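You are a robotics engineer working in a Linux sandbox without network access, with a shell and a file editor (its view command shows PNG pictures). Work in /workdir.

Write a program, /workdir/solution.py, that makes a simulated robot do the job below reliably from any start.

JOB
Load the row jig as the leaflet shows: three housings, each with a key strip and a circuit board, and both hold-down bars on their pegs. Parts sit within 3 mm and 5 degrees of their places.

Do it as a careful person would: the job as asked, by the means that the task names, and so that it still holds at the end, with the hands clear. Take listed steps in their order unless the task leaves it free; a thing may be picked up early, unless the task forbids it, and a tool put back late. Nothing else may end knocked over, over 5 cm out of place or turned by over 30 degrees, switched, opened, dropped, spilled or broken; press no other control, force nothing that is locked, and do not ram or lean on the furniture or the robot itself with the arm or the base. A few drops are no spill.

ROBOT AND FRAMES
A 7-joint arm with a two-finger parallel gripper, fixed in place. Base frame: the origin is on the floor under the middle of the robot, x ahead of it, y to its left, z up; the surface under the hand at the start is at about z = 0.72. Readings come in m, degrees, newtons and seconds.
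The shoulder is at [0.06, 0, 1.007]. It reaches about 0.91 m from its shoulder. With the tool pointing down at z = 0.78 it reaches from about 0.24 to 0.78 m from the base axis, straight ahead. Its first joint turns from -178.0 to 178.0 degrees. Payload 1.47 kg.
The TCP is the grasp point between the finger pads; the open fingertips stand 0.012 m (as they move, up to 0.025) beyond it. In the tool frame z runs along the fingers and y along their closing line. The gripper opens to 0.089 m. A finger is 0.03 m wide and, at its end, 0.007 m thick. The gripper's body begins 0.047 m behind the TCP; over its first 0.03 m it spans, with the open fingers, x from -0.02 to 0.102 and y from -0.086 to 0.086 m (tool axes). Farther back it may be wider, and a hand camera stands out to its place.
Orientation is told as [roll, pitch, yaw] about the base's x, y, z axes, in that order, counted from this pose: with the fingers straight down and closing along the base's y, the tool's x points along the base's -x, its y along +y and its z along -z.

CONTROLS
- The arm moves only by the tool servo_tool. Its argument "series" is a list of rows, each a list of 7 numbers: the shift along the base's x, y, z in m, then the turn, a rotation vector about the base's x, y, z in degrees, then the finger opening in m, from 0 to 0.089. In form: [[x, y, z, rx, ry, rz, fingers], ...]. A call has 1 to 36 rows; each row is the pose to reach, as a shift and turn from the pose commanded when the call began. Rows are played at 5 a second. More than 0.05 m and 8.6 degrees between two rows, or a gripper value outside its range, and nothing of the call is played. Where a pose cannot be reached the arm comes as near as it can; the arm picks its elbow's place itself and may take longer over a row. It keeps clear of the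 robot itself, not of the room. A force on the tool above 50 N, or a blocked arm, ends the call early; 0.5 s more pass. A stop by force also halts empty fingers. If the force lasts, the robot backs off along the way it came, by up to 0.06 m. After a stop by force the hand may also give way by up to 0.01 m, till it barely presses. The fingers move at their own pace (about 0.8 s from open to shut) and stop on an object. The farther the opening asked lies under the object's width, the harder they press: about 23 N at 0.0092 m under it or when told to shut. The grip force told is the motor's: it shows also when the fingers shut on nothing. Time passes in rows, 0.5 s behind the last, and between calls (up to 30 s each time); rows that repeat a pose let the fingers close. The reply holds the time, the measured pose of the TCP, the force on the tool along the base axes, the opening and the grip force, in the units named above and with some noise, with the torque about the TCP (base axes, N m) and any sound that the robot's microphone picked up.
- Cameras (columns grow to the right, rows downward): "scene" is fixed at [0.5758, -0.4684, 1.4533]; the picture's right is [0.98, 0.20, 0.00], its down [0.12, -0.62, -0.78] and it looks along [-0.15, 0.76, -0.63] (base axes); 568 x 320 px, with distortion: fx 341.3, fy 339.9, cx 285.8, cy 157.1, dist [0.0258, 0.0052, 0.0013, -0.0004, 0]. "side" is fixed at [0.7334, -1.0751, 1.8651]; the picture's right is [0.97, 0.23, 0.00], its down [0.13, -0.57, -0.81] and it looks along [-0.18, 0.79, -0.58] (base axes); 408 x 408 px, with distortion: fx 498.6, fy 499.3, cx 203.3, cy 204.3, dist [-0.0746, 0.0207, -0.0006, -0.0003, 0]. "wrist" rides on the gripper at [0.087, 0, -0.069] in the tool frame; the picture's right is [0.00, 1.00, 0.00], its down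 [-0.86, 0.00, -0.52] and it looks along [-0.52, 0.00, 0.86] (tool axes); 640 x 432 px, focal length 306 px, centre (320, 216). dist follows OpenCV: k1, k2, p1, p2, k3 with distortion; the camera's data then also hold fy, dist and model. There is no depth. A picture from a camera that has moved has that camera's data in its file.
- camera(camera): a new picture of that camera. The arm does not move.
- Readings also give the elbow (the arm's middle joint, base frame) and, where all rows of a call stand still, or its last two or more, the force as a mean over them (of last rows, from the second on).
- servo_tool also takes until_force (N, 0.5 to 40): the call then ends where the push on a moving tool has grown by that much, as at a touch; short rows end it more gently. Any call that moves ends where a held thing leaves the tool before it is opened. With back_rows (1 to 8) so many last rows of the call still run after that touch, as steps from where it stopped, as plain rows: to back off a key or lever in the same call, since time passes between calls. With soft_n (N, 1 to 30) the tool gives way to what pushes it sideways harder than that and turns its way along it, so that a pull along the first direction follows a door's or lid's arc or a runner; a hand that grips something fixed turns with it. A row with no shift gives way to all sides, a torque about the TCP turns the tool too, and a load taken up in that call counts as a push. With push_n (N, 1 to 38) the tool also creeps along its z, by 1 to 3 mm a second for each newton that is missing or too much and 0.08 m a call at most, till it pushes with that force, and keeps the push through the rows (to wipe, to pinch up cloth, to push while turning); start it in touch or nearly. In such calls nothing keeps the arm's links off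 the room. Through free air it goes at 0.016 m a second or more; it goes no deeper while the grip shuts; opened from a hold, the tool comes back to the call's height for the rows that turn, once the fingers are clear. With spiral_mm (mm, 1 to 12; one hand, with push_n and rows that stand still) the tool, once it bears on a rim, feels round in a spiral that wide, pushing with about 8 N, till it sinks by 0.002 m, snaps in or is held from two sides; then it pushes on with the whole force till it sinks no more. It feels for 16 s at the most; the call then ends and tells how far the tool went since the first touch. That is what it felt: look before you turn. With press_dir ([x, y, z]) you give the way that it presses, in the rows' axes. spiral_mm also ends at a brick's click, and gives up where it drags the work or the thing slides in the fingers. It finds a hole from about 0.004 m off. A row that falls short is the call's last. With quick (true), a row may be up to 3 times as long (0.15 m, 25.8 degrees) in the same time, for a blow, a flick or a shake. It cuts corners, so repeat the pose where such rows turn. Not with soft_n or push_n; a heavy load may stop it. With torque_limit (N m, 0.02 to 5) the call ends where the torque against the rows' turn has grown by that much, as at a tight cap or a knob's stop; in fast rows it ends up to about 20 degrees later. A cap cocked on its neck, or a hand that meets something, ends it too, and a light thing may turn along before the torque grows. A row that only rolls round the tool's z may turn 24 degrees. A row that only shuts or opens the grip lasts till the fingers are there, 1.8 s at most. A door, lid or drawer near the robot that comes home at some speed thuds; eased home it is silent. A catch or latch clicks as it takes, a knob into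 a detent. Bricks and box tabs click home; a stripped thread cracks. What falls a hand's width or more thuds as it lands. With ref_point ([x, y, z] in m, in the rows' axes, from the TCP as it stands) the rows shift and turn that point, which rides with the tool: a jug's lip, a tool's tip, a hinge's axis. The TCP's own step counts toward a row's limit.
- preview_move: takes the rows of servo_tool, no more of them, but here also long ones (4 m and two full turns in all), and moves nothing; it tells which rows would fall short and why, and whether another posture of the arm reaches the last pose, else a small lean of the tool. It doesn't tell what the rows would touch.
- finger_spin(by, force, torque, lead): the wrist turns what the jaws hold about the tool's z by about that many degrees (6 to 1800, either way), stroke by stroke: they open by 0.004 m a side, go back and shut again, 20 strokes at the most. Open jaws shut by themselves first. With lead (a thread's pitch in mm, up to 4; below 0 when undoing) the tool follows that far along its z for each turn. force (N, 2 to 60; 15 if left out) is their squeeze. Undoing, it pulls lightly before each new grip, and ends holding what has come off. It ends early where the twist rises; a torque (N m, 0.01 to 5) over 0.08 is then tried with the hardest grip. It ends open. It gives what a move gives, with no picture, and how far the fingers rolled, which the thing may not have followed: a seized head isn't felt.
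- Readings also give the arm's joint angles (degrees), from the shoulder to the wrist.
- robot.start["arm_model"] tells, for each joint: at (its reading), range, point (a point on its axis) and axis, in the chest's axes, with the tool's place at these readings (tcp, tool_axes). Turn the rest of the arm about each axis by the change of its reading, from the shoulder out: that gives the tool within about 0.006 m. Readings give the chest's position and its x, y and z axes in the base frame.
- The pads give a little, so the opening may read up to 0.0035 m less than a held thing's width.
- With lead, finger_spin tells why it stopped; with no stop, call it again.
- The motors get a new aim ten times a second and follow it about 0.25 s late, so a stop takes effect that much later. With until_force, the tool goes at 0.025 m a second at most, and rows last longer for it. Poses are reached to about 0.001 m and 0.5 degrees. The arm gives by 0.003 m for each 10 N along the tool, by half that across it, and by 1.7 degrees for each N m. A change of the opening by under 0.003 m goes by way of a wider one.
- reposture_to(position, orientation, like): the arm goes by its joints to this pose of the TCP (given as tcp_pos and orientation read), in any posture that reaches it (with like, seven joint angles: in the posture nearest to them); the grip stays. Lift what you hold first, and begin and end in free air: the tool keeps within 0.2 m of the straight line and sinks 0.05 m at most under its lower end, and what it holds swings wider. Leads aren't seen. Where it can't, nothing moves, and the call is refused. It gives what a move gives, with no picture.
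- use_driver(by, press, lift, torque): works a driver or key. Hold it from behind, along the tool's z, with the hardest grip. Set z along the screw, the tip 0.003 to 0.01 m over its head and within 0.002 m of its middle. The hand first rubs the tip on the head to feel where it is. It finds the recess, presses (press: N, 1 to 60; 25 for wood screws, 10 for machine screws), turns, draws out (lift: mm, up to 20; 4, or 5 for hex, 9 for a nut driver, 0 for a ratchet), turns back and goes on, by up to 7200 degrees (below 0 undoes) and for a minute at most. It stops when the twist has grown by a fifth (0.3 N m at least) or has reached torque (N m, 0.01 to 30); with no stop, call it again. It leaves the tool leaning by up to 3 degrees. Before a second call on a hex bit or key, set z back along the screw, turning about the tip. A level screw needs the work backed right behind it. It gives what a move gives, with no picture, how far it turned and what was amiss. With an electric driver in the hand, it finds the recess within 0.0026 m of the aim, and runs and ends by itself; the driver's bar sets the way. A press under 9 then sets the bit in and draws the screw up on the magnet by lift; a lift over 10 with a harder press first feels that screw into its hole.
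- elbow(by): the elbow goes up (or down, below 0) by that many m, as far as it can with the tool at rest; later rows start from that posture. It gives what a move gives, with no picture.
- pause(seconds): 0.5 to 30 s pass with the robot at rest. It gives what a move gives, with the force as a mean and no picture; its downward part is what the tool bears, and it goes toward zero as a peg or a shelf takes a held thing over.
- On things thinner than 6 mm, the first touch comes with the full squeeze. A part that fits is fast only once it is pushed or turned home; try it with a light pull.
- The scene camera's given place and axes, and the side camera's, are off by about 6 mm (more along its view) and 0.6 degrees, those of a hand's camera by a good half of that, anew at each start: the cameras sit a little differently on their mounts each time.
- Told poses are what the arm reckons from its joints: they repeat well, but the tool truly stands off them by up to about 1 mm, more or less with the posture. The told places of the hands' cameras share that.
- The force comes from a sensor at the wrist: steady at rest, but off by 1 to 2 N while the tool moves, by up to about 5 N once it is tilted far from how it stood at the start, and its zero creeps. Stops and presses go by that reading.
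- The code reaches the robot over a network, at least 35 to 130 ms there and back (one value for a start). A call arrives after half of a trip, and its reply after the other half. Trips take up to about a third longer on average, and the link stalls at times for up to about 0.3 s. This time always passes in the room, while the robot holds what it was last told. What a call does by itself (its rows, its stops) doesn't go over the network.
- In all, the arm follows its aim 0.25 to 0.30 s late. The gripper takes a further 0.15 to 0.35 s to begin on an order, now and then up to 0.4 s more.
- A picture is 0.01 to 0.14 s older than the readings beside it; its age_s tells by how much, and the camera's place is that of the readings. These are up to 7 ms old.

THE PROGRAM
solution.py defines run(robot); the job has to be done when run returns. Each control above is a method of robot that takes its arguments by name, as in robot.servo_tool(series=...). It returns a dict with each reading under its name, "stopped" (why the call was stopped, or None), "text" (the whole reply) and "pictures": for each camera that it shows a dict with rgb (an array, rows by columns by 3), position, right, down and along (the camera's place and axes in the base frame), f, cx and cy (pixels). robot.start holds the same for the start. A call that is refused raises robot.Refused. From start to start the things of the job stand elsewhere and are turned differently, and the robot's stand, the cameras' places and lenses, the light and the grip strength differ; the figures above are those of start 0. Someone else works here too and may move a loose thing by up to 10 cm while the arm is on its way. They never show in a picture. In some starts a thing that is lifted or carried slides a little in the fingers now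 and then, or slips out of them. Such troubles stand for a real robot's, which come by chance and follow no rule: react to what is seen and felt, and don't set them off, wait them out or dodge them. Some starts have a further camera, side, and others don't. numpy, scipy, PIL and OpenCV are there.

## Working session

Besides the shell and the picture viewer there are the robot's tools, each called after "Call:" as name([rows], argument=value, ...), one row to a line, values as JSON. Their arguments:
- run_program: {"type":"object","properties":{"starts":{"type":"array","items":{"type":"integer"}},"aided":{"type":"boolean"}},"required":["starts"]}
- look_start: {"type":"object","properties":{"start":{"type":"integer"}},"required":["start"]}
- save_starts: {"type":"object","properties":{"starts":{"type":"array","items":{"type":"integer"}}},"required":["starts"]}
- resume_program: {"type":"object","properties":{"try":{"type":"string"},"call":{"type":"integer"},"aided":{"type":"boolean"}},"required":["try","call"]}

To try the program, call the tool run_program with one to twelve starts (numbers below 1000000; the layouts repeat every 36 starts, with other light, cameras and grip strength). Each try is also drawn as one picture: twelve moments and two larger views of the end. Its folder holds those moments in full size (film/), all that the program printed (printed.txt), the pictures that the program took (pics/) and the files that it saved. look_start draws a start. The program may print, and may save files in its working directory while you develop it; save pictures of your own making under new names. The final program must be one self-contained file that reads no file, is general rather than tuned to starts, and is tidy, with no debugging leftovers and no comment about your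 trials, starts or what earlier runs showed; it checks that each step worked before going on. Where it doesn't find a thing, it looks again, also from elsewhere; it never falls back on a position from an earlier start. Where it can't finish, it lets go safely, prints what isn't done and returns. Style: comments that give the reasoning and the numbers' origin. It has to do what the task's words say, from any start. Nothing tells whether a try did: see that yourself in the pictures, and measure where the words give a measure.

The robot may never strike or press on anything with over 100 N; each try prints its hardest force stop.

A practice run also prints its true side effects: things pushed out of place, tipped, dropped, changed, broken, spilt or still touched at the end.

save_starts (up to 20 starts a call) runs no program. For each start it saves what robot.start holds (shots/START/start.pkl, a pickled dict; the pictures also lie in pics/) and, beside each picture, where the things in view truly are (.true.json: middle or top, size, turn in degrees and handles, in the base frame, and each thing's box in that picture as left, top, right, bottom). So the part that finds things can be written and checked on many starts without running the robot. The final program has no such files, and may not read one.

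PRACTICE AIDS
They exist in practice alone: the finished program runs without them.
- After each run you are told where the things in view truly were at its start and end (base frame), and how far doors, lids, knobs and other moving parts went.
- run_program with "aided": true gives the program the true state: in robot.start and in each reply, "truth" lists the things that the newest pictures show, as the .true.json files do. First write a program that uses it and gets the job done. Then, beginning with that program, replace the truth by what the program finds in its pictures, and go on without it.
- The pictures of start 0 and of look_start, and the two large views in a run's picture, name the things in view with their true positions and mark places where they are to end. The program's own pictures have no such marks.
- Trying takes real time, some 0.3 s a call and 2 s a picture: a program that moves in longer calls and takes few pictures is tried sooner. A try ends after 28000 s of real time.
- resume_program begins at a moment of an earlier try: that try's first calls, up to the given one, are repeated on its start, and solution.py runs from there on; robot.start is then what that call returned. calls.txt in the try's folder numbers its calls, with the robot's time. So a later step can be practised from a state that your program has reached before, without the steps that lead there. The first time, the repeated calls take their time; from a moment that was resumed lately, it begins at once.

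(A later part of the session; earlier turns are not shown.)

```bash
cd /workdir && sed -n 900,1378p solution.py
```

```text
        return views

    def look_round(self, T, height=0.22):
        """Three views from the corners of a triangle, which give heights and tilts too."""
        return self.look_at(T, height, np.array([(0.055, -0.03), (0, 0.05), (-0.055, -0.03)]))

    def scan(self, kind, views, centre, half_size, fallen, count):
        """Replaces what is known of the loose parts of a kind in this region by what the views show.
        Parts that may have `fallen` are also looked for at other heights and on their other sides."""
        region = flat(*centre[:2, 3], BENCH, yaw_of(self.jig))
        self.parts = [p for p in self.parts if p.kind is not kind or p.seat
                      or (np.abs((inv(region) @ p.pose)[:2, 3]) > half_size).any()]
        yaws = np.arange(0, 360 if kind is BOARD else 180, 2) * DEG
        rough = sorted((hit for z in (HEIGHTS if fallen else [kind.lies])
                        for hit in search(kind.shape, views, raised(region, z), half_size, yaws, 2 * MM, count)),
                       key=lambda hit: -hit[0])
        views = masked(views, self.things(but=[p for p in self.parts if p.doubt or p.kind is kind]))
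        fits = []
        for score, T in rough:
            known = [p for p in self.parts if p.kind is kind]
            known += [Part(kind, f.pose) for f in fits if f.score >= kind.good]
            if score < 0.2 or any(p.is_at(T) for p in known):
                continue
            ways = [T, T @ flat(0, 0, 0, np.pi)] if kind is HOUSING else [T]
            best = max((refit(kind.shape, way, views, LOOSE, kind.good, 1) for way in ways), key=lambda f: f.score)
            # A bar looks much the same from below, so once a grip has failed every way up is tried.
            if score > 0.3 and (best.score < kind.good or self.failed):
                ways += [rolled(T, roll * DEG) for roll in kind.rests if fallen]
                best = max([best] + [refit(kind.shape, way, views, FALLEN, kind.good, 6) for way in ways],
                           key=lambda f: f.score)
            fits.append(best)
        for f in sorted(fits, key=lambda f: -f.score):
            # Seen edge on, an outline shrinks to a line that fits almost anywhere.
            if (f.score >= kind.sure and f.seen > 0.6 and tilt_of(f.pose @ kind.shape.upper_side(f.pose)[0]) < 70 * DEG
                    and has_colour(kind.shape, f.pose, views)
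                    and not any(p.kind is kind and p.is_at(f.pose) for p in self.parts)):
                self.parts.append(Part(kind, f.pose))

    def sweep(self, kinds, repeat):
        """Looks along the whole bench, to both sides of the jig. A repeated sweep is more thorough,
        and looks from other places. At 0.18 m from one to the next, every spot is in two pictures."""
        stations = np.arange(-0.42, 0.5, 0.18) + 0.06 * (0, 0, -1, 1)[repeat]
        if (inv(self.jig) @ self.arm.tool)[0, 3] > 0:
            stations = stations[::-1]
        views = [view for u in stations for view in self.look_at(
            self.jig @ flat(u, 0, 0), 0.32, np.array([(0, -0.05), (0, 0.1)] if repeat else [(0, 0.02)]))]
        for kind in kinds:
            # No part is moved or falls as far as 0.2 m beyond where its kind lay; there, edges are those of cartons.
            far = max((abs((inv(self.jig) @ T)[0, 3]) + 0.2 for k, T in self.homes if k is kind), default=0.64)
            self.scan(kind, views, self.jig @ flat(0, 0.06, 0), (min(far, 0.64), 0.32), repeat > 0, 12 if repeat else 7)

    def find_parts(self):
        self.sweep(KINDS, repeat=0)
        self.homes = [(p.kind, p.pose) for p in self.parts]

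    def recheck(self, part):
        """Measures a part where it should be; if it is not there, searches the surroundings."""
        views = self.look_round(part.pose)
        found = refit(part.kind.shape, part.pose, masked(views, self.things(but=[part])), LOOSE, part.kind.good, 3)
        # A part that sat, and was not touched since, may be partly covered by now; a weaker fit will do for it.
        if found.score >= part.kind.good and not self.failed or found.score >= part.kind.sure and part.passed:
            part.pose, part.doubt = found.pose, False
        else:
            self.scan(part.kind, views, part.pose, (0.15, 0.15), True, 5)
        self.inspect(views, part.pose, 0.06)

    def nearest(self, kind, T):
        """The loose part of this kind that lies nearest to T, as just seen; None if there is none to be found."""
        repeat = 0
        while True:
            loose = [p for p in self.parts if p.kind is kind and not p.seat]
            part = min(loose, key=lambda p: apart(p.pose, T)[0], default=None)
            if part and part.doubt:
                self.recheck(part)
            elif part or repeat == 3:
                return part
            else:
                repeat += 1
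                self.sweep([kind], repeat)

    def inspect(self, views, centre, radius):
        """Looks whether the seated parts within this radius still sit."""
        for seat in self.seats:
            part = self.part_in(seat.name)
            if not part or apart(part.pose, centre)[0] > radius or self.covered(part):
                continue
            if seat.base is None or self.part_in(seat.base.name):
                found = refit(part.kind.shape, part.pose, masked(views, self.things(but=[part])), LOOSE,
                              part.kind.good, 2)
                if found.seen < 0.4 * len(views):
                    continue
                before, part.pose = part.pose, found.pose
                if found.score >= part.kind.sure and self.sits(part, seat):
                    continue
                part.pose = before      # a closer look begins from the closer measurement
            part.seat, part.doubt = None, True

    # ------------------------------------------------------------ taking

    def choose_grip(self, part, place):
        """The grip that has room and is within reach, both where the part lies and at its place.
        Costs of a few units rank what works; 20 and more mark what is tried only for want of anything else."""
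        relief = Relief(self.jig, self.things(but=[part]))
        route = [raised(P, 0.04) for P in self.route(part, place)]
        lies = roll_of(part.pose)
        # What seems upright is taken as such; once a grip has failed, it may have rolled more than it seems.
        over = max(abs(lies) / DEG, 15 if self.failed else 0)
        grips = [g for g in part.kind.grips for low, high in [g.rolls or (0, 40)] if low <= over <= high]
        options = []
        # Leaning along the pads adds reach; leaning a little across them makes room for one finger.
        pitches, rolls = (0, -10, -20, -30, 10, 20, 30), (0, -5, 5)
        for grip, flip, pitch, roll in product(grips or part.kind.grips, (0, 1), pitches, rolls):
            G = hand(grip, flip, pitch * DEG, roll * DEG, lies)
            take, leave = part.pose @ G, place @ G
            shut, wide = grip.width * MM, (grip.width + 2 * grip.gap) * MM
            short = max(0, relief.depth(take, np.vstack([finger_points(shut), finger_points(wide), BODY])) + 0.5 * MM)
            body = apply(inv(self.jig) @ take, BODY)
            cost = grip.cost + abs(pitch) / 8 + abs(roll) / 2 + 3 * short / (grip.spare * MM)
            cost += 20 * (short > grip.spare * MM) + 50 * (body[:, 2].min() < 0.035)
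            cost += 40 * max(0, body[:, 1].max() - 0.2)                     # the leaflet
            # What cannot be brought all the way is set down and taken anew, so the taking counts most.
            stages = [(2, [take, raised(take, 0.05)])]
            if grip.rolls and grip.yaw:
                cost += max(0, abs(least_roll(G)) - 35 * DEG) / (5 * DEG)   # from 35 degrees a bar falls upright
            if not grip.rolls:
                cost += max(0, relief.depth(leave, finger_points(shut))) / (4 * MM)
                cost += max(0, G[:3, 3] @ G[:3, 0]) / 0.02                  # the camera belongs over the longer end
                stages.append((1, [leave] + [P @ G for P in route]))
            for weight, poses in stages:
                reach, twist = np.max([(stretch(T), abs(roll_joint(T))) for T in poses], 0)
                cost += weight * (150 * max(0, reach - 0.95) + 30 * (reach > REACH))
                cost += weight * max(0, twist - 115 * DEG) / (20 * DEG)
            # A failure tells against that very hold, and less against all of its style.
            for other, T in self.failed:
                if (other.yaw, other.rolls) == (grip.yaw, grip.rolls) and np.abs(T - take)[:3, 3].max() < 0.07:
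                    cost += 3 + 3 * (np.abs(T - take).max() < 0.01)
            options.append((cost, grip, G, min(short, grip.spare * MM)))
        return min(options, key=lambda option: option[0])[1:]

    def draw_nearer(self, part):
        """Pulls in a part that no grip reaches. The shut fingers reach farther, since they can lean straight
        outward; they go down behind it, or behind a wall of it, as near to its middle as the arm gets."""
        arm, points = self.arm, finger_points(0)
        middle, G = flat(*part.pose[:3, 3], azimuth(part.pose)), hand(SHUT, 0, -40 * DEG, 0)
        inward = -middle[:3, 0]
        everything = Relief(self.jig, self.things(), margin=4)
        itself = Relief(self.jig, [(part.kind.shape, part.pose)])

        def cost(T):
            # 5 mm up, the tips are over a housing's floor and below the top of a strip.
            hooks = everything.depth(T, points) < 5 * MM < itself.depth(pose(0.02 * inward) @ T, points)
            return (not hooks) + 10 * max(0, stretch(T) - 0.97) + apart(T, middle)[0]

        down = min((middle @ mm(x, y, 0) @ G for x, y in product(range(-140, 141, 7), repeat=2)), key=cost)
        if arm.travel(raised(down, 0.04), 0):
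            arm.move(down, step=3 * MM, until_force=3)
            arm.move(raised(arm.tool, 2 * MM))
            arm.move(pose(0.08 * inward) @ arm.tool, step=5 * MM, until_force=8)
            part.pose = pose(0.06 * inward) @ part.pose
            arm.move(pose((0, 0, 0.035) - 0.01 * inward) @ arm.tool, step=0.015, hold=0)

    def pick(self, part, place):
        """Takes the part and lifts it. Tells whether it is held so that it can be put in its place."""
        arm, kind = self.arm, part.kind
        grip, G, short = self.choose_grip(part, place)
        if stretch(part.pose @ G) > REACH:
            self.draw_nearer(part)
            raise Mishap('it lay out of reach')
        wide = (grip.width + 2 * grip.gap) * MM
        closing = (part.pose @ G)[:3, 1]
        up = np.cross(np.cross(closing, (0, 0, 1)), closing) / np.hypot(*closing[:2])      # along the pads

        def above(height):
            return pose(height * up) @ part.pose @ G

        # The part may have been moved meanwhile, so it is measured once more from right above.
        arrived = arm.travel(raised(above(0.015), 0.04), wide)
        found = refit(kind.shape, part.pose, masked([arm.look()], self.things(but=[part])), LYING, kind.good, 2)
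        part.doubt = True
        self.failed.append((grip, above(0)))
        if found.score < kind.sure:
            raise Mishap('it is not where it was')
        part.pose = found.pose
        clear = (grip.spare + 8) * MM
        if not (arrived and arm.move(above(clear), until_force=5)):
            raise Mishap('the hand does not get to it')
        arm.settle(above(clear), finger_points(wide), 1.2 * MM)
        arm.move(above(short), step=3 * MM, until_force=3)
        if (arm.tool - above(0))[:3, 3] @ up > (grip.spare + 0.5) * MM:
            raise Mishap('the fingers meet something')
        # 12 mm under the width gives the full grip force. A part that has rolled is less sure in its width.
        arm.fingers((grip.width - 12) * MM)
        if abs(arm.opening - grip.width * MM) > (7 if grip.rolls else 3.5) * MM:
            arm.fingers(wide)
            raise Mishap('the fingers did not close on it')
        # Closing centres the part between the pads; along them it stays where it was seen.
        miss = (inv(arm.tool) @ above(0))[:3, 3] * (1, 0, 1)
        self.held, self.width = pose(miss) @ inv(G), arm.opening
        taken = arm.tool
        self.hold(part, raised(taken, 0.02), step=0.01)
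        if not (grip.rolls or self.watch(part)):
            self.hold(part, taken, until_force=3)
            self.let_go()
            raise Mishap('it does not sit right in the fingers')
        self.failed.clear()
        return not grip.rolls

    def hold(self, part, *targets, **options):
        """A move with a part in the fingers, which close further if it is gone."""
        arrived = self.arm.move(*targets, **options)
        self.check_hold(part)
        return arrived

    def check_hold(self, part):
        part.pose = self.arm.tool @ self.held
        if self.arm.opening < self.width - 3.5 * MM:        # more than the pads can give
            part.pose, self.held = self.arm.earlier @ self.held, None
            raise Mishap('it slipped out of the fingers')

    def watch(self, part):
        """Measures how the part sits in the fingers; gives the view, or None if it isn't made out."""
        kind, view = part.kind, self.arm.look()
        self.check_hold(part)
        guess = view.tool @ self.held
        found = fit(kind.shape, guess, [view], FIRM, NEAR)
        slid = refit(kind.shape, guess, [view], SLID, kind.good, 0 if found.score >= kind.good else 16)
        if slid.score > found.score + 0.06:
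            found = slid
        if found.score < kind.sure:
            return None
        self.held, part.pose = inv(view.tool) @ found.pose, found.pose
        return view

    def let_go(self):
        """Eases the grip first, or the pads would flick a light part round as they spring back.
        Opens by just 3 mm a side, since the fingers stand close to other things, and rises clear."""
        self.arm.fingers(self.width - 3 * MM)
        self.arm.fingers(self.width + 6 * MM)
        self.held = None
        self.arm.move(raised(self.arm.tool, 0.035), step=0.015, hold=0)

    # ------------------------------------------------------------ carrying and placing

    def route(self, part, goal):
        """The corners of the part's way, at the bench's height. It first goes across to the goal's row
        and then along it, and so passes over no other row."""
        start, end = inv(self.jig) @ part.pose, inv(self.jig) @ goal
        (u, v), (u_end, v_end) = start[:2, 3], end[:2, 3]
        corners = [(u, v, start)]
        far = abs(u - u_end) > 0.06
        beside = 0.185 + part.kind.half[0]      # 33 mm clear of the jig; any farther out costs reach
        u = np.clip(u, -beside, beside) if far else u
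        if apart(start, end)[1] > 30 * DEG:
            # A wide turn is made level with the jig's middle, away from the leaflet and the robot.
            corners += [(u, 0, start), (u, 0, end)]
        if far:
            row = v_end - 0.02 * (part.kind is STRIP)       # a strip that slips should land inside its housing
            corners += [(u, row, end), (u_end, row, end)]
        return [self.jig @ pose((x, y, 0), turn_of(like)) for x, y, like in corners + [(u_end, v_end, end)]]

    def carry(self, part, goal):
        """Brings the part over the goal, just high enough, so that nothing comes to harm if it slips."""
        corners = self.route(part, goal)
        way = [corners[0] @ inv(self.held)]
        for P in corners[1:]:
            T = P @ inv(self.held)
            if apart(way[-1], T)[1] > 30 * DEG:     # the turn is made about the part's middle
                middle = halfway(way[-1], T)
                way.append(flat(*(P - middle @ self.held)[:3, 3]) @ middle)
            way.append(T)
        relief = Relief(self.jig, self.things(but=[part]), margin=3)
        points = np.vstack([apply(self.held, faces(part.kind.shape.boxes, 5 * MM)), finger_points(self.width), BODY])
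        needed = max(relief.depth(T, points) for A, B in zip(way, way[1:]) for T in leg(A, B, 4 * MM))
        # The parts' rest, which isn't in the relief, is 15 mm high; 8 mm allow for a slide in the fingers.
        height = max(needed + 8 * MM, 0.027, goal[2, 3] - self.jig[2, 3] + part.kind.entry)
        way = [raised(T, height) for T in way]
        # Slowly with a strip, which would tumble if it fell at speed.
        if not self.hold(part, *way, step=0.015 if part.kind is STRIP else 0.03):
            raise Mishap('the way is blocked')

    def release_pose(self, part, place):
        """Where the part is to be let go. The fingers that hold a strip or a board stand over the housing's
        rim; it is brought down until they almost touch, and falls level for the last centimetre or so."""
        depth = Relief(self.jig, self.things(but=[part])).depth(place @ inv(self.held), finger_points(self.width))
        return raised(place, depth + 2 * MM if depth > 3 * MM else 0)

    def seen_place(self, seat, view):
        """The seat's place as this one picture has it. Where the part is measured in the same picture,
        the errors of arm and camera cancel."""
        base = self.part_in(seat.base.name) if seat.base else None
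        known = self.place_of(seat) @ inv(seat.offset)
        others = [(p.kind.shape, p.pose) for p in self.parts if p is not base]
        seen = fit(base.kind.shape if base else JIG, known, masked([view], others), KNOWN * (2, 2, 1, 1, 1, 2), NEAR)
        return (seen.pose if seen.score > 0.5 else known) @ seat.offset

    def put(self, part, seat):
        """Lines the carried part up over its place and lowers it. Tells whether it got there."""
        arm, kind = self.arm, part.kind
        blocked = 0
        for tries in range(16):
            view = self.watch(part)
            if not view:
                return False
            place = self.seen_place(seat, view) @ kind.aim
            goal = self.release_pose(part, place)
            hangs = goal[2, 3] > place[2, 3]
            if not hangs:       # what has met a rim is tried a little to either side, within its play
                goal = goal @ mm(0, (0, -0.6, -1.2, 0.6, 1.2)[blocked], 0)
            down, corners = goal @ inv(self.held), apply(self.held, part.corners())
            if tilt_of(down @ DOWN) > 40 * DEG:
                return False
            miss = apply(view.tool, corners) - apply(down, corners)
            aside, high = np.linalg.norm(miss[:, :2], axis=1).max(), miss[:, 2]
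            # A strip's keys have 0.6 mm of play. Where the arm doesn't manage that, more and more has to do.
            play = (0.5 + 0.1 * tries) * MM
            # What is 10 mm into guides or onto pegs finds the rest of its way.
            if aside < (play if hangs else 2 * MM) and high.max() < max(2.5 * MM, kind.entry - 10 * MM):
                return True
            if (aside < (2 * MM if hangs else play + 0.5 * MM) and high.max() < kind.entry + 2.5 * MM
                    and (high.min() > kind.entry - 2.5 * MM or hangs and not arm.stopped)):
                if blocked == 4:
                    return False
                if not self.hold(part, raised(down, 0 if hangs else -1 * MM), step=3 * MM, until_force=4):
                    blocked += 1
                elif hangs:
                    arm.settle(down, corners, 0.35 * MM)
            else:
                if high.min() < kind.entry - 3 * MM:
                    self.hold(part, raised(arm.tool, kind.entry - high.min()), step=0.01, hold=0)
                self.hold(part, raised(down, kind.entry), step=0.01, until_force=5)
                arm.settle(raised(down, kind.entry), corners, (1 if hangs else 0.6) * MM)
        return False

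    def rub_home(self, part, seat):
        """A strip whose keys have caught on the rims of their holes lies too close to the wall to be gripped.
        Dragged sideways it would only roll; rubbed lengthwise with the shut fingers, it yields to the least
        sideways push. So it is first brought level and then over the holes."""
        arm, place = self.arm, self.place_of(seat)
        G = min((hand(SHUT, flip, 0, 0) for flip in (0, 1)), key=lambda G: abs(roll_joint(place @ G)))
        _, y, z = apply(inv(place) @ part.pose, (0, 0, 8.7 * MM))
        room = (-5.5 * MM, 2.5 * MM)        # for the fingers' 14 mm between the display's frame and the wall
        top = place @ flat(0, np.clip(y - 1 * MM, *room), z) @ G
        if not arm.travel(raised(top, 0.02), 0):
            raise Mishap('the hand does not get to it')
        arm.settle(raised(top, 0.02), finger_points(0), 0.7 * MM)
        arm.move(raised(top, -3 * MM), step=2 * MM, until_force=2)
        for _ in range(6):
            arm.move(arm.tool, hold=4, push_n=4)
            view = arm.look()
            found = refit(STRIP.shape, part.pose, [view], FALLEN, 0.9, 12)
            _, y, z = (inv(place) @ arm.tool @ inv(G))[:3, 3]
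            if found.score < STRIP.sure or z > 0.019:
                break
            part.pose = found.pose
            miss = inv(self.seen_place(seat, view)) @ part.pose
            if miss[2, 3] < 1.5 * MM:
                break
            roll = turn_of(miss)[0]
            push = np.sign(roll) * 2.5 * MM if abs(roll) > 6 * DEG else -miss[1, 3] - np.sign(miss[1, 3]) * 1 * MM
            # The bosses, 10.9 mm high, leave the fingers 5 mm to either side.
            stroke = (12 if z > 12.2 * MM else 3) * MM
            arm.move(*[place @ flat(x, np.clip(y + share * push, *room), z) @ G
                       for x, share in ((stroke, 0.3), (-stroke, 0.9), (0, 1))], step=3 * MM)
        arm.move(raised(arm.tool, 0.035), step=0.015, hold=0)

    def lay_aside(self, part):
        """Sets the part down on a free place where one of its kind lay, to be taken anew."""
        homes = [T for kind, T in self.homes if kind is part.kind]
        relief = Relief(self.jig, self.things(but=[part]), margin=5)
        points = faces(part.kind.shape.boxes, 5 * MM)
        home = min(homes, key=lambda T: 20 * max(0, relief.depth(T, points)) + apart(T, part.pose)[0]
                   + 10 * max(0, stretch(T @ inv(self.held)) - 0.97), default=part.pose)
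        if part.pose[:3, 0] @ home[:3, 0] < 0:
            home = home @ flat(0, 0, 0, np.pi)
        self.carry(part, home)
        self.hold(part, home @ inv(self.held), step=4 * MM, until_force=3)
        self.let_go()

    def turn_back(self, part):
        """Brings a part that has rolled over to the open bench where the housings lay, and turns it toward upright.
        Held lengthwise, it is turned by leaning the hand. Held across, it is set down and brushed over."""
        arm, G = self.arm, inv(self.held)
        relief = Relief(self.jig, self.things(but=[part]), margin=30)
        points, roll = faces(part.kind.shape.boxes, 5 * MM), least_roll(G)

        def cost(T):
            tool, turn = rolled(T, roll) @ G, abs(wrap(yaw_of(T) - yaw_of(part.pose)))
            return (50 * max(0, relief.depth(T, points)) + 20 * max(0, stretch(tool) - 0.9)
                    + 20 * max(0, np.abs(apply(inv(self.jig) @ T, points)[:, 1]).max() - 0.16)     # as far as the jig
                    + 2 * (part.kind is STRIP and turn > 70 * DEG)      # it stays the way round that it was laid out
                    + 0.3 * abs(roll_joint(tool)) + 0.1 * turn)

        spots = [T for kind, T in self.homes if kind is HOUSING] or [flat(*part.pose[:2, 3], BENCH)]
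        spot = min((T @ flat(0, 0, 0, turn * DEG) for T in spots for turn in range(0, 360, 15)), key=cost)
        self.carry(part, rolled(spot, roll_of(part.pose)))
        down, bench = rolled(spot, roll) @ G, Relief(self.jig, [])
        down = raised(down, bench.depth(down, np.vstack([apply(self.held, points), finger_points(self.width)])))
        self.hold(part, raised(down, 0.03), until_force=15)     # in a leaning hand the force reads up to 5 N off
        self.hold(part, raised(down, 1 * MM), step=4 * MM, until_force=3)
        part.pose = spot
        self.let_go()
        if abs(G[0, 1]) < 0.5:
            # At 11.5 mm a finger passes over an upright part, but meets the upper edge of one that leans.
            # A bar that stands on its knob would only slide; it is met above the knob.
            height = (24 if abs(roll) > 135 * DEG else 11.5) * MM
            start = flat(*spot[:2, 3], BENCH + height + tip_length(0.06), yaw_of(down @ DOWN)) @ DOWN
            arm.fingers(0.06)
            arm.move(start, pose(np.sign(roll) * 0.045 * spot[:3, 1]) @ start, step=6 * MM, until_force=5)
            arm.move(raised(arm.tool, 0.035), hold=0)

    # ------------------------------------------------------------ the whole

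    def bring(self, part, seat):
        place = self.place_of(seat)
        miss = apply(inv(place) @ part.pose, part.corners()) - part.corners()
        if part.kind is STRIP and (np.abs(miss) < (0.012, 0.009, 0.012)).all():
            return self.rub_home(part, seat)
        if not self.pick(part, place):
            return self.turn_back(part)
        self.carry(part, self.release_pose(part, place))
        if self.put(part, seat):
            self.let_go()
            part.pose = place
        else:
            self.lay_aside(part)

    def fill(self, seat, near):
        """One attempt at a seat, with the loose part that lies nearest to `near`. A part counts as seated only
        once new pictures show it there. Gives where the part was left, or None if there is none."""
        part = self.nearest(seat.kind, near)
        if part is None or self.next_seat() is not seat:
            return part and part.pose
        if self.sits(part, seat):
            part.seat, part.passed = seat.name, True
            return part.pose
        self.touched, part.passed = True, False
        try:
            self.bring(part, seat)
        except Mishap as mishap:
            print(f'{seat.name}: {mishap}')
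            self.set_down()
        part.doubt = True
        return part.pose

    def set_down(self):
        """Lowers whatever is still in the fingers until it bears, and lets go."""
        if self.held is not None:
            self.arm.move(raised(self.arm.tool, BENCH - (self.arm.tool @ self.held)[2, 3]), step=4 * MM, until_force=3)
            self.let_go()

    def load(self):
        """Fills the seats in order, looking over the jig after each of the leaflet's steps.
        Placing a part and checking it take two attempts; 16 for a seat allow for many a slip."""
        attempts = {seat.name: [] for seat in self.seats}
        while seat := self.next_seat():
            left_at = attempts[seat.name]
            left_at.append(self.fill(seat, left_at[-1] if left_at else self.place_of(seat)))
            if self.part_in(seat.name):
                if self.touched and all(self.part_in(s.name) for s in self.seats if s.kind is seat.kind):
                    self.touched = False
                    self.inspect(self.look_round(self.jig, 0.25), self.jig, 0.2)
            elif left_at[-1] is None or len(left_at) > 15:
                break


def run(robot):
    job = Job(robot)
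    try:
        if job.find_jig():
            job.find_parts()
            job.load()
        else:
            print('The jig was not found.')
    except robot.Refused as refusal:
        print(f'The robot refused a move: {refusal}')
    job.set_down()
    job.arm.move(raised(job.arm.tool, max(0, ABOVE_ALL + 0.08 - job.arm.tool[2, 3])))
    missing = [seat.name for seat in job.seats if not job.part_in(seat.name)]
    print(f'Not in place: {", ".join(missing)}.' if missing else 'The jig is loaded.')
```

Call:
run_program(starts=[400,403,406,409,412,415,418,421,424,427,430,425])

```text
start 400: the program ran to its end; ended at 1362 s after 1027 calls; force stops 8, the hardest at 69 N; side effects: none; picture: runs/058_start400/film.png
truly, at the start (base frame, m): control panel housing middle [0.305, 0.25, 0.735], turned -95.0 degrees; rubber key strip middle [0.518, -0.317, 0.735], turned -89.0 degrees; display circuit board middle [0.305, -0.321, 0.738], turned -90.0 degrees; control panel housing middle [0.417, 0.24, 0.735], turned -91.0 degrees; rubber key strip middle [0.551, -0.319, 0.735], turned -90.0 degrees; display circuit board middle [0.383, -0.32, 0.738], turned -88.0 degrees; control panel housing middle [0.55, 0.259, 0.735], turned 108.0 degrees; rubber key strip middle [0.585, -0.321, 0.735], turned -89.0 degrees; display circuit board middle [0.461, -0.319, 0.738], turned -90.0 degrees; hold-down bar middle [0.442, -0.434, 0.735], turned -90.0 degrees; hold-down bar middle [0.468, -0.498, 0.735], turned 87.0 degrees; leaflet middle [0.721, -0.132, 0.853], turned -90.0 degrees
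truly, at the end (base frame, m): control panel housing middle [0.431, -0.07, 0.752], turned -90.0 degrees; rubber key strip middle [0.365, -0.071, 0.737], turned -90.0 degrees; display circuit board middle [0.346, -0.071, 0.747], turned -90.0 degrees; control panel housing middle [0.343, -0.071, 0.745], turned -90.0 degrees; rubber key strip middle [0.452, -0.07, 0.744], turned -90.0 degrees; display circuit board middle [0.415, -0.085, 0.735], turned -79.0 degrees; control panel housing middle [0.52, -0.069, 0.745], turned -90.0 degrees; rubber key strip middle [0.541, -0.068, 0.737], turned -90.0 degrees; display circuit board middle [0.462, -0.319, 0.738], turned -90.0 degrees; hold-down bar middle [0.442, -0.434, 0.735], turned -90.0 degrees; hold-down bar middle [0.468, -0.498, 0.735], turned 87.0 degrees; leaflet middle [0.721, -0.132, 0.853], turned -90.0 degrees; foam parts rest middle [0.433, -0.32, 0.727], turned -89.0 degrees
truly, parts that move: mailer left inner wall turns from 90 (shut) to 0 (open) degrees: 0 at the start, 0 to 0 on the way, 0 at the end; mailer left wall top turns from 90 (shut) to 0 (open) degrees: 0 at the start, 0 to 0 on the way, 0 at the end; mailer left front ear turns from 90 (shut) to 0 (open) degrees: -0 at the start, -0 to -0 on the way, -0 at the end; mailer left outer wall turns from 90 (shut) to 0 (open) degrees: 0 at the start, 0 to 0 on the way, 0 at the end
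back housing: it is not where it was
back key strip: it is not where it was
back key strip: it is not where it was
front circuit board: it slipped out of the fingers
middle circuit board: it is not where it was
middle circuit board: the fingers did not close on it
middle circuit board: it slipped out of the fingers
middle circuit board: the way is blocked
middle circuit board: the way is blocked
Not in place: middle housing, middle circuit board, back circuit board, left hold-down bar, right hold-down bar.

start 403: the program ran to its end; ended at 669 s after 480 calls; force stops 0; side effects: none; picture: runs/058_start403/film.png
truly, at the start (base frame, m): control panel housing middle [0.065, 0.426, 0.735], turned -40.0 degrees; rubber key strip middle [0.64, 0.173, 0.735], turned -44.0 degrees; display circuit board middle [0.49, 0.022, 0.738], turned -46.0 degrees; control panel housing middle [0.155, 0.516, 0.735], turned -44.0 degrees; rubber key strip middle [0.665, 0.195, 0.735], turned -46.0 degrees; display circuit board middle [0.546, 0.077, 0.738], turned -44.0 degrees; control panel housing middle [0.27, 0.577, 0.735], turned 121.0 degrees; rubber key strip middle [0.69, 0.218, 0.735], turned -45.0 degrees; display circuit board middle [0.601, 0.133, 0.738], turned -46.0 degrees; hold-down bar middle [0.666, 0.029, 0.735], turned -44.0 degrees; hold-down bar middle [0.741, -0.016, 0.735], turned 125.0 degrees; foam parts rest middle [0.581, 0.112, 0.727], turned -45.0 degrees; leaflet middle [0.6, 0.501, 0.853], turned -45.0 degrees
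truly, at the end (base frame, m): control panel housing middle [0.327, 0.228, 0.745], turned -45.0 degrees; rubber key strip middle [0.341, 0.242, 0.737], turned -45.0 degrees; display circuit board middle [0.327, 0.23, 0.747], turned -45.0 degrees; control panel housing middle [0.452, 0.353, 0.745], turned -45.0 degrees; rubber key strip middle [0.404, 0.306, 0.737], turned -45.0 degrees; display circuit board middle [0.452, 0.355, 0.747], turned -45.0 degrees; control panel housing middle [0.389, 0.291, 0.745], turned -45.0 degrees; rubber key strip middle [0.466, 0.368, 0.737], turned -46.0 degrees; display circuit board middle [0.39, 0.293, 0.747], turned -45.0 degrees; hold-down bar middle [0.322, 0.356, 0.765], turned -45.0 degrees; hold-down bar middle [0.455, 0.224, 0.765], turned 135.0 degrees; leaflet middle [0.6, 0.501, 0.853], turned -45.0 degrees; foam parts rest middle [0.581, 0.112, 0.727], turned -45.0 degrees
truly, parts that move: mailer left inner wall turns from 90 (shut) to 0 (open) degrees: 0 at the start, 0 to 0 on the way, 0 at the end
The jig is loaded.

start 406: the program ran to its end; ended at 609 s after 428 calls; force stops 0; side effects: none; picture: runs/058_start406/film.png
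truly, at the start (base frame, m): control panel housing middle [0.044, 0.516, 0.735], turned -47.0 degrees; rubber key strip middle [0.595, 0.28, 0.735], turned -42.0 degrees; display circuit board middle [0.452, 0.123, 0.738], turned -44.0 degrees; control panel housing middle [0.13, 0.613, 0.735], turned -44.0 degrees; rubber key strip middle [0.62, 0.303, 0.735], turned -43.0 degrees; display circuit board middle [0.505, 0.181, 0.738], turned -42.0 degrees; control panel housing middle [0.321, 0.756, 0.735], turned 56.0 degrees; rubber key strip middle [0.644, 0.326, 0.735], turned -42.0 degrees; display circuit board middle [0.558, 0.238, 0.738], turned -43.0 degrees; hold-down bar middle [0.617, 0.133, 0.735], turned -45.0 degrees; hold-down bar middle [0.69, 0.049, 0.735], turned -58.0 degrees; foam parts rest middle [0.539, 0.216, 0.727], turned -43.0 degrees
truly, at the end (base frame, m): control panel housing middle [0.292, 0.333, 0.745], turned -45.0 degrees; rubber key strip middle [0.308, 0.348, 0.737], turned -45.0 degrees; display circuit board middle [0.417, 0.46, 0.747], turned -46.0 degrees; control panel housing middle [0.355, 0.396, 0.745], turned -45.0 degrees; rubber key strip middle [0.369, 0.411, 0.737], turned -45.0 degrees; display circuit board middle [0.294, 0.334, 0.747], turned -44.0 degrees; control panel housing middle [0.417, 0.458, 0.745], turned -45.0 degrees; rubber key strip middle [0.433, 0.473, 0.737], turned -45.0 degrees; display circuit board middle [0.354, 0.399, 0.747], turned -45.0 degrees; hold-down bar middle [0.288, 0.462, 0.765], turned -45.0 degrees; hold-down bar middle [0.42, 0.33, 0.765], turned -45.0 degrees; leaflet middle [0.572, 0.601, 0.853], turned -45.0 degrees; foam parts rest middle [0.539, 0.216, 0.727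], turned -43.0 degrees
truly, parts that move: mailer left inner wall turns from 90 (shut) to 0 (open) degrees: 0 at the start, 0 to 0 on the way, 0 at the end; mailer left outer wall turns from 90 (shut) to 0 (open) degrees: 0 at the start, 0 to 0 on the way, 0 at the end
The jig is loaded.

start 409: the program ran to its end; ended at 695 s after 535 calls; force stops 0; side effects: none; picture: runs/058_start409/film.png
truly, at the start (base frame, m): control panel housing middle [0.048, 0.445, 0.735], turned -41.0 degrees; rubber key strip middle [0.596, 0.203, 0.735], turned -47.0 degrees; display circuit board middle [0.439, 0.059, 0.738], turned -49.0 degrees; control panel housing middle [0.12, 0.553, 0.735], turned -43.0 degrees; rubber key strip middle [0.622, 0.224, 0.735], turned -48.0 degrees; display circuit board middle [0.497, 0.112, 0.738], turned -46.0 degrees; control panel housing middle [0.221, 0.641, 0.735], turned -47.0 degrees; rubber key strip middle [0.648, 0.246, 0.735], turned -47.0 degrees; display circuit board middle [0.555, 0.165, 0.738], turned -48.0 degrees; hold-down bar middle [0.683, -0.047, 0.735], turned -30.0 degrees; hold-down bar middle [0.641, 0.058, 0.735], turned -54.0 degrees; foam parts rest middle [0.534, 0.145, 0.727], turned -48.0 degrees
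truly, at the end (base frame, m): control panel housing middle [0.292, 0.264, 0.745], turned -45.0 degrees; rubber key strip middle [0.306, 0.279, 0.737], turned -45.0 degrees; display circuit board middle [0.293, 0.266, 0.747], turned -45.0 degrees; control panel housing middle [0.354, 0.327, 0.745], turned -45.0 degrees; rubber key strip middle [0.369, 0.341, 0.737], turned -45.0 degrees; display circuit board middle [0.417, 0.39, 0.747], turned -45.0 degrees; control panel housing middle [0.416, 0.389, 0.745], turned -45.0 degrees; rubber key strip middle [0.431, 0.404, 0.737], turned -45.0 degrees; display circuit board middle [0.354, 0.328, 0.747], turned -45.0 degrees; hold-down bar middle [0.42, 0.259, 0.765], turned -45.0 degrees; hold-down bar middle [0.288, 0.391, 0.765], turned -45.0 degrees; leaflet middle [0.585, 0.515, 0.853], turned -45.0 degrees; foam parts rest middle [0.534, 0.145, 0.727], turned -48.0 degrees
truly, parts that move: mailer left inner wall turns from 90 (shut) to 0 (open) degrees: 0 at the start, 0 to 0 on the way, 0 at the end; mailer left outer wall turns from 90 (shut) to 0 (open) degrees: 0 at the start, 0 to 0 on the way, 0 at the end; mailer left wall top turns from 90 (shut) to 0 (open) degrees: 0 at the start, 0 to 0 on the way, 0 at the end
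The jig is loaded.

start 412: the program ran to its end; ended at 1458 s after 1215 calls; force stops 0; side effects: none; picture: runs/058_start412/film.png
truly, at the start (base frame, m): control panel housing middle [0.01, 0.509, 0.735], turned -35.0 degrees; rubber key strip middle [0.569, 0.244, 0.735], turned -44.0 degrees; display circuit board middle [0.42, 0.093, 0.738], turned -46.0 degrees; control panel housing middle [0.115, 0.585, 0.735], turned -46.0 degrees; rubber key strip middle [0.594, 0.266, 0.735], turned -46.0 degrees; display circuit board middle [0.475, 0.148, 0.738], turned -44.0 degrees; control panel housing middle [0.168, 0.682, 0.735], turned -42.0 degrees; rubber key strip middle [0.619, 0.288, 0.735], turned -45.0 degrees; display circuit board middle [0.53, 0.203, 0.738], turned -46.0 degrees; hold-down bar middle [0.58, 0.095, 0.735], turned -46.0 degrees; hold-down bar middle [0.648, -0.006, 0.735], turned 162.0 degrees; foam parts rest middle [0.511, 0.182, 0.727], turned -45.0 degrees
truly, at the end (base frame, m): control panel housing middle [0.319, 0.362, 0.745], turned -45.0 degrees; rubber key strip middle [0.273, 0.313, 0.737], turned -45.0 degrees; display circuit board middle [0.258, 0.301, 0.747], turned -46.0 degrees; control panel housing middle [0.257, 0.299, 0.745], turned -45.0 degrees; rubber key strip middle [0.333, 0.377, 0.737], turned -45.0 degrees; display circuit board middle [0.382, 0.426, 0.747], turned -44.0 degrees; control panel housing middle [0.381, 0.424, 0.745], turned -45.0 degrees; rubber key strip middle [0.395, 0.44, 0.737], turned -45.0 degrees; display circuit board middle [0.321, 0.365, 0.747], turned -45.0 degrees; hold-down bar middle [0.58, 0.095, 0.735], turned -46.0 degrees; hold-down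 bar middle [0.648, -0.006, 0.735], turned 162.0 degrees; foam parts rest middle [0.511, 0.182, 0.727], turned -45.0 degrees; leaflet middle [0.501, 0.598, 0.853], turned -45.0 degrees
truly, parts that move: mailer left inner wall turns from 90 (shut) to 0 (open) degrees: 0 at the start, 0 to 0 on the way, 0 at the end
Not in place: middle circuit board, left hold-down bar, right hold-down bar.

start 415: the program ran to its end; ended at 883 s after 636 calls; force stops 0; side effects: none; picture: runs/058_start415/film.png
truly, at the start (base frame, m): control panel housing middle [0.0, 0.513, 0.735], turned -43.0 degrees; rubber key strip middle [0.562, 0.247, 0.735], turned -46.0 degrees; display circuit board middle [0.408, 0.101, 0.738], turned -48.0 degrees; control panel housing middle [0.11, 0.586, 0.735], turned -48.0 degrees; rubber key strip middle [0.588, 0.269, 0.735], turned -47.0 degrees; display circuit board middle [0.465, 0.154, 0.738], turned -46.0 degrees; control panel housing middle [0.172, 0.691, 0.735], turned -45.0 degrees; rubber key strip middle [0.614, 0.29, 0.735], turned -46.0 degrees; display circuit board middle [0.522, 0.208, 0.738], turned -47.0 degrees; hold-down bar middle [0.578, 0.092, 0.735], turned -46.0 degrees; hold-down bar middle [0.657, 0.003, 0.735], turned 157.0 degrees
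truly, at the end (base frame, m): control panel housing middle [0.319, 0.361, 0.745], turned -45.0 degrees; rubber key strip middle [0.27, 0.315, 0.737], turned -45.0 degrees; display circuit board middle [0.256, 0.301, 0.747], turned -44.0 degrees; control panel housing middle [0.256, 0.3, 0.745], turned -45.0 degrees; rubber key strip middle [0.334, 0.376, 0.737], turned -45.0 degrees; display circuit board middle [0.32, 0.362, 0.747], turned -45.0 degrees; control panel housing middle [0.382, 0.423, 0.745], turned -45.0 degrees; rubber key strip middle [0.397, 0.438, 0.737], turned -45.0 degrees; display circuit board middle [0.383, 0.423, 0.747], turned -44.0 degrees; hold-down bar middle [0.252, 0.426, 0.765], turned -45.0 degrees; hold-down bar middle [0.385, 0.294, 0.765], turned 135.0 degrees; leaflet middle [0.528, 0.562, 0.853], turned -45.0 degrees; foam parts rest middle [0.502, 0.188, 0.727], turned -47.0 degrees
truly, parts that move: mailer left inner wall turns from 90 (shut) to 0 (open) degrees: 0 at the start, 0 to 0 on the way, 0 at the end; mailer left wall top turns from 90 (shut) to 0 (open) degrees: 0 at the start, 0 to 0 on the way, 0 at the end
front circuit board: the fingers did not close on it
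The jig is loaded.

start 418: the program ran to its end; ended at 975 s after 668 calls; force stops 0; side effects: none; picture: runs/058_start418/film.png
truly, at the start (base frame, m): control panel housing middle [0.316, 0.298, 0.735], turned 86.0 degrees; rubber key strip middle [0.529, -0.278, 0.735], turned -92.0 degrees; display circuit board middle [0.317, -0.27, 0.738], turned -93.0 degrees; control panel housing middle [0.44, 0.297, 0.735], turned -91.0 degrees; rubber key strip middle [0.562, -0.281, 0.735], turned -93.0 degrees; display circuit board middle [0.395, -0.273, 0.738], turned -91.0 degrees; control panel housing middle [0.554, 0.295, 0.735], turned 98.0 degrees; rubber key strip middle [0.596, -0.284, 0.735], turned -92.0 degrees; display circuit board middle [0.473, -0.276, 0.738], turned -93.0 degrees; hold-down bar middle [0.413, -0.399, 0.735], turned -91.0 degrees; hold-down bar middle [0.415, -0.528, 0.735], turned -79.0 degrees; foam parts rest middle [0.444, -0.276, 0.727], turned -92.0 degrees
truly, at the end (base frame, m): control panel housing middle [0.344, -0.019, 0.745], turned -90.0 degrees; rubber key strip middle [0.365, -0.019, 0.737], turned -90.0 degrees; display circuit board middle [0.345, -0.019, 0.747], turned -89.0 degrees; control panel housing middle [0.431, -0.019, 0.745], turned -90.0 degrees; rubber key strip middle [0.453, -0.019, 0.737], turned -90.0 degrees; display circuit board middle [0.433, -0.018, 0.747], turned -89.0 degrees; control panel housing middle [0.52, -0.02, 0.745], turned -90.0 degrees; rubber key strip middle [0.541, -0.02, 0.737], turned -90.0 degrees; display circuit board middle [0.521, -0.019, 0.747], turned -90.0 degrees; hold-down bar middle [0.429, 0.074, 0.765], turned -90.0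 degrees; hold-down bar middle [0.43, -0.114, 0.765], turned -90.0 degrees; leaflet middle [0.731, -0.012, 0.853], turned -90.0 degrees; foam parts rest middle [0.444, -0.276, 0.727], turned -92.0 degrees
truly, parts that move: mailer left inner wall turns from 90 (shut) to 0 (open) degrees: 0 at the start, 0 to 0 on the way, 0 at the end; mailer left outer wall turns from 90 (shut) to 0 (open) degrees: 0 at the start, 0 to 0 on the way, 0 at the end; mailer left back ear turns from 90 (shut) to 0 (open) degrees: 0 at the start, 0 to 0 on the way, 0 at the end; mailer left wall top turns from 90 (shut) to 0 (open) degrees: 0 at the start, 0 to 0 on the way, 0 at the end
middle housing: it slipped out of the fingers
middle housing: it is not where it was
front key strip: it slipped out of the fingers
middle circuit board: the fingers did not close on it
The jig is loaded.

start 421: the program ran to its end; ended at 566 s after 408 calls; force stops 0; side effects: none; picture: runs/058_start421/film.png
truly, at the start (base frame, m): control panel housing middle [0.08, 0.436, 0.735], turned -40.0 degrees; rubber key strip middle [0.63, 0.172, 0.735], turned -46.0 degrees; display circuit board middle [0.477, 0.024, 0.738], turned -47.0 degrees; control panel housing middle [0.142, 0.517, 0.735], turned -45.0 degrees; rubber key strip middle [0.655, 0.194, 0.735], turned -47.0 degrees; display circuit board middle [0.534, 0.078, 0.738], turned -45.0 degrees; control panel housing middle [0.273, 0.598, 0.735], turned -44.0 degrees; rubber key strip middle [0.681, 0.215, 0.735], turned -46.0 degrees; display circuit board middle [0.59, 0.132, 0.738], turned -47.0 degrees; hold-down bar middle [0.683, 0.042, 0.735], turned -45.0 degrees; hold-down bar middle [0.736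, -0.026, 0.735], turned 155.0 degrees; foam parts rest middle [0.57, 0.112, 0.727], turned -46.0 degrees
truly, at the end (base frame, m): control panel housing middle [0.327, 0.228, 0.745], turned -45.0 degrees; rubber key strip middle [0.342, 0.242, 0.737], turned -45.0 degrees; display circuit board middle [0.327, 0.229, 0.747], turned -44.0 degrees; control panel housing middle [0.452, 0.352, 0.745], turned -45.0 degrees; rubber key strip middle [0.405, 0.305, 0.737], turned -45.0 degrees; display circuit board middle [0.452, 0.354, 0.747], turned -45.0 degrees; control panel housing middle [0.39, 0.29, 0.745], turned -45.0 degrees; rubber key strip middle [0.467, 0.367, 0.737], turned -45.0 degrees; display circuit board middle [0.391, 0.292, 0.747], turned -45.0 degrees; hold-down bar middle [0.323, 0.356, 0.765], turned -45.0 degrees; hold-down bar middle [0.456, 0.224, 0.765], turned 135.0 degrees; leaflet middle [0.601, 0.492, 0.853], turned -45.0 degrees; foam parts rest middle [0.57, 0.112, 0.727], turned -46.0 degrees
truly, parts that move: mailer left inner wall turns from 90 (shut) to 0 (open) degrees: 0 at the start, 0 to 0 on the way, 0 at the end
The jig is loaded.

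start 424: the program ran to its end; ended at 946 s after 703 calls; force stops 0; side effects: none; picture: runs/058_start424/film.png
truly, at the start (base frame, m): control panel housing middle [0.088, 0.494, 0.735], turned -40.0 degrees; rubber key strip middle [0.661, 0.22, 0.735], turned -48.0 degrees; display circuit board middle [0.502, 0.079, 0.738], turned -50.0 degrees; control panel housing middle [0.143, 0.59, 0.735], turned -47.0 degrees; rubber key strip middle [0.688, 0.24, 0.735], turned -49.0 degrees; display circuit board middle [0.561, 0.13, 0.738], turned -48.0 degrees; control panel housing middle [0.252, 0.649, 0.735], turned -44.0 degrees; rubber key strip middle [0.714, 0.261, 0.735], turned -48.0 degrees; display circuit board middle [0.619, 0.182, 0.738], turned -49.0 degrees; hold-down bar middle [0.754, 0.022, 0.735], turned 142.0 degrees; hold-down bar middle [0.688, 0.058, 0.735], turned -39.0 degrees; foam parts rest middle [0.598, 0.162, 0.727], turned -49.0 degrees
truly, at the end (base frame, m): control panel housing middle [0.326, 0.299, 0.745], turned -45.0 degrees; rubber key strip middle [0.34, 0.314, 0.737], turned -45.0 degrees; display circuit board middle [0.328, 0.301, 0.747], turned -45.0 degrees; control panel housing middle [0.452, 0.424, 0.745], turned -45.0 degrees; rubber key strip middle [0.406, 0.376, 0.737], turned -45.0 degrees; display circuit board middle [0.39, 0.362, 0.747], turned -45.0 degrees; control panel housing middle [0.391, 0.361, 0.745], turned -45.0 degrees; rubber key strip middle [0.467, 0.439, 0.737], turned -45.0 degrees; display circuit board middle [0.451, 0.425, 0.747], turned -45.0 degrees; hold-down bar middle [0.455, 0.294, 0.765], turned 135.0 degrees; hold-down bar middle [0.323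, 0.427, 0.765], turned -45.0 degrees; leaflet middle [0.538, 0.591, 0.853], turned -43.0 degrees; foam parts rest middle [0.598, 0.162, 0.727], turned -49.0 degrees
truly, parts that move: mailer left inner wall turns from 90 (shut) to 0 (open) degrees: 0 at the start, 0 to 0 on the way, 0 at the end; mailer left wall top turns from 90 (shut) to 0 (open) degrees: 0 at the start, 0 to 0 on the way, 0 at the end
back housing: it slipped out of the fingers
front circuit board: the fingers did not close on it
The jig is loaded.

start 427: the program ran to its end; ended at 552 s after 393 calls; force stops 0; side effects: none; picture: runs/058_start427/film.png
truly, at the start (base frame, m): control panel housing middle [0.071, 0.506, 0.735], turned -57.0 degrees; rubber key strip middle [0.635, 0.24, 0.735], turned -44.0 degrees; display circuit board middle [0.487, 0.088, 0.738], turned -46.0 degrees; control panel housing middle [0.168, 0.585, 0.735], turned -45.0 degrees; rubber key strip middle [0.66, 0.263, 0.735], turned -45.0 degrees; display circuit board middle [0.542, 0.144, 0.738], turned -43.0 degrees; control panel housing middle [0.23, 0.678, 0.735], turned -48.0 degrees; rubber key strip middle [0.685, 0.285, 0.735], turned -44.0 degrees; display circuit board middle [0.597, 0.199, 0.738], turned -45.0 degrees; hold-down bar middle [0.647, 0.07, 0.735], turned -51.0 degrees; hold-down bar middle [0.751, 0.028, 0.735], turned -42.0 degrees; leaflet middle [0.552, 0.597, 0.853], turned -42.0 degrees; foam parts rest middle [0.577, 0.178, 0.727], turned -45.0 degrees
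truly, at the end (base frame, m): control panel housing middle [0.389, 0.36, 0.745], turned -45.0 degrees; rubber key strip middle [0.342, 0.314, 0.737], turned -45.0 degrees; display circuit board middle [0.454, 0.425, 0.747], turned -45.0 degrees; control panel housing middle [0.327, 0.298, 0.745], turned -45.0 degrees; rubber key strip middle [0.404, 0.376, 0.737], turned -45.0 degrees; display circuit board middle [0.329, 0.299, 0.747], turned -44.0 degrees; control panel housing middle [0.453, 0.423, 0.745], turned -45.0 degrees; rubber key strip middle [0.468, 0.438, 0.737], turned -45.0 degrees; display circuit board middle [0.391, 0.362, 0.747], turned -45.0 degrees; hold-down bar middle [0.323, 0.426, 0.765], turned -45.0 degrees; hold-down bar middle [0.455, 0.294, 0.765], turned -45.0 degrees; leaflet middle [0.552, 0.597, 0.853], turned -42.0 degrees; foam parts rest middle [0.577, 0.178, 0.727], turned -45.0 degrees
truly, parts that move: mailer left inner wall turns from 90 (shut) to 0 (open) degrees: 0 at the start, 0 to 0 on the way, 0 at the end
The jig is loaded.

start 430: the program ran to its end; ended at 555 s after 401 calls; force stops 0; side effects: none; picture: runs/058_start430/film.png
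truly, at the start (base frame, m): control panel housing middle [0.014, 0.572, 0.735], turned -36.0 degrees; rubber key strip middle [0.569, 0.315, 0.735], turned -44.0 degrees; display circuit board middle [0.42, 0.164, 0.738], turned -46.0 degrees; control panel housing middle [0.101, 0.655, 0.735], turned -49.0 degrees; rubber key strip middle [0.594, 0.337, 0.735], turned -46.0 degrees; display circuit board middle [0.475, 0.219, 0.738], turned -44.0 degrees; control panel housing middle [0.176, 0.75, 0.735], turned -39.0 degrees; rubber key strip middle [0.619, 0.359, 0.735], turned -45.0 degrees; display circuit board middle [0.53, 0.274, 0.738], turned -46.0 degrees; hold-down bar middle [0.59, 0.141, 0.735], turned -45.0 degrees; hold-down bar middle [0.705, 0.068, 0.735], turned -53.0 degrees; foam parts rest middle [0.511, 0.253, 0.727], turned -45.0 degrees; leaflet middle [0.532, 0.627, 0.853], turned -45.0 degrees
truly, at the end (base frame, m): control panel housing middle [0.257, 0.369, 0.745], turned -45.0 degrees; rubber key strip middle [0.272, 0.384, 0.737], turned -45.0 degrees; display circuit board middle [0.258, 0.371, 0.747], turned -45.0 degrees; control panel housing middle [0.319, 0.431, 0.745], turned -45.0 degrees; rubber key strip middle [0.334, 0.446, 0.737], turned -45.0 degrees; display circuit board middle [0.383, 0.494, 0.747], turned -45.0 degrees; control panel housing middle [0.382, 0.494, 0.745], turned -45.0 degrees; rubber key strip middle [0.397, 0.509, 0.737], turned -45.0 degrees; display circuit board middle [0.32, 0.431, 0.747], turned -45.0 degrees; hold-down bar middle [0.252, 0.497, 0.765], turned -45.0 degrees; hold-down bar middle [0.384, 0.365, 0.765], turned -45.0 degrees; leaflet middle [0.532, 0.627, 0.853], turned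 -45.0 degrees; foam parts rest middle [0.511, 0.253, 0.727], turned -45.0 degrees
truly, parts that move: mailer left inner wall turns from 90 (shut) to 0 (open) degrees: 0 at the start, 0 to 0 on the way, 0 at the end; mailer left wall top turns from 90 (shut) to 0 (open) degrees: 0 at the start, 0 to 0 on the way, 0 at the end; mailer left outer wall turns from 90 (shut) to 0 (open) degrees: 0 at the start, 0 to 0 on the way, 0 at the end
back key strip: the fingers did not close on it
The jig is loaded.

start 425: the program ran to its end; ended at 613 s after 416 calls; force stops 0; side effects: none; picture: runs/058_start425/film.png
truly, at the start (base frame, m): control panel housing middle [0.084, 0.584, 0.735], turned -41.0 degrees; rubber key strip middle [0.632, 0.313, 0.735], turned -47.0 degrees; display circuit board middle [0.477, 0.167, 0.738], turned -48.0 degrees; control panel housing middle [0.165, 0.653, 0.735], turned -47.0 degrees; rubber key strip middle [0.658, 0.334, 0.735], turned -48.0 degrees; display circuit board middle [0.534, 0.22, 0.738], turned -46.0 degrees; control panel housing middle [0.318, 0.796, 0.735], turned 29.0 degrees; rubber key strip middle [0.684, 0.355, 0.735], turned -47.0 degrees; display circuit board middle [0.591, 0.273, 0.738], turned -48.0 degrees; hold-down bar middle [0.685, 0.136, 0.735], turned -29.0 degrees; hold-down bar middle [0.797, 0.072, 0.735], turned -42.0 degrees
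truly, at the end (base frame, m): control panel housing middle [0.328, 0.369, 0.745], turned -45.0 degrees; rubber key strip middle [0.343, 0.384, 0.737], turned -45.0 degrees; display circuit board middle [0.329, 0.372, 0.747], turned -45.0 degrees; control panel housing middle [0.39, 0.431, 0.745], turned -45.0 degrees; rubber key strip middle [0.404, 0.446, 0.737], turned -45.0 degrees; display circuit board middle [0.39, 0.433, 0.747], turned -45.0 degrees; control panel housing middle [0.452, 0.495, 0.745], turned -45.0 degrees; rubber key strip middle [0.467, 0.51, 0.737], turned -45.0 degrees; display circuit board middle [0.453, 0.497, 0.747], turned -45.0 degrees; hold-down bar middle [0.323, 0.498, 0.765], turned -45.0 degrees; hold-down bar middle [0.455, 0.365, 0.765], turned -45.0 degrees; leaflet middle [0.609, 0.619, 0.853], turned -45.0 degrees; foam parts rest middle [0.571, 0.253, 0.727], turned -47.0 degrees
truly, parts that move: mailer left inner wall turns from 90 (shut) to 0 (open) degrees: 0 at the start, 0 to 0 on the way, 0 at the end; mailer left wall top turns from 90 (shut) to 0 (open) degrees: 0 at the start, 0 to 0 on the way, 0 at the end; mailer left outer wall turns from 90 (shut) to 0 (open) degrees: 0 at the start, 0 to 0 on the way, 0 at the end
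front housing: it slipped out of the fingers
middle housing: it slipped out of the fingers
back housing: the way is blocked
The jig is loaded.
```

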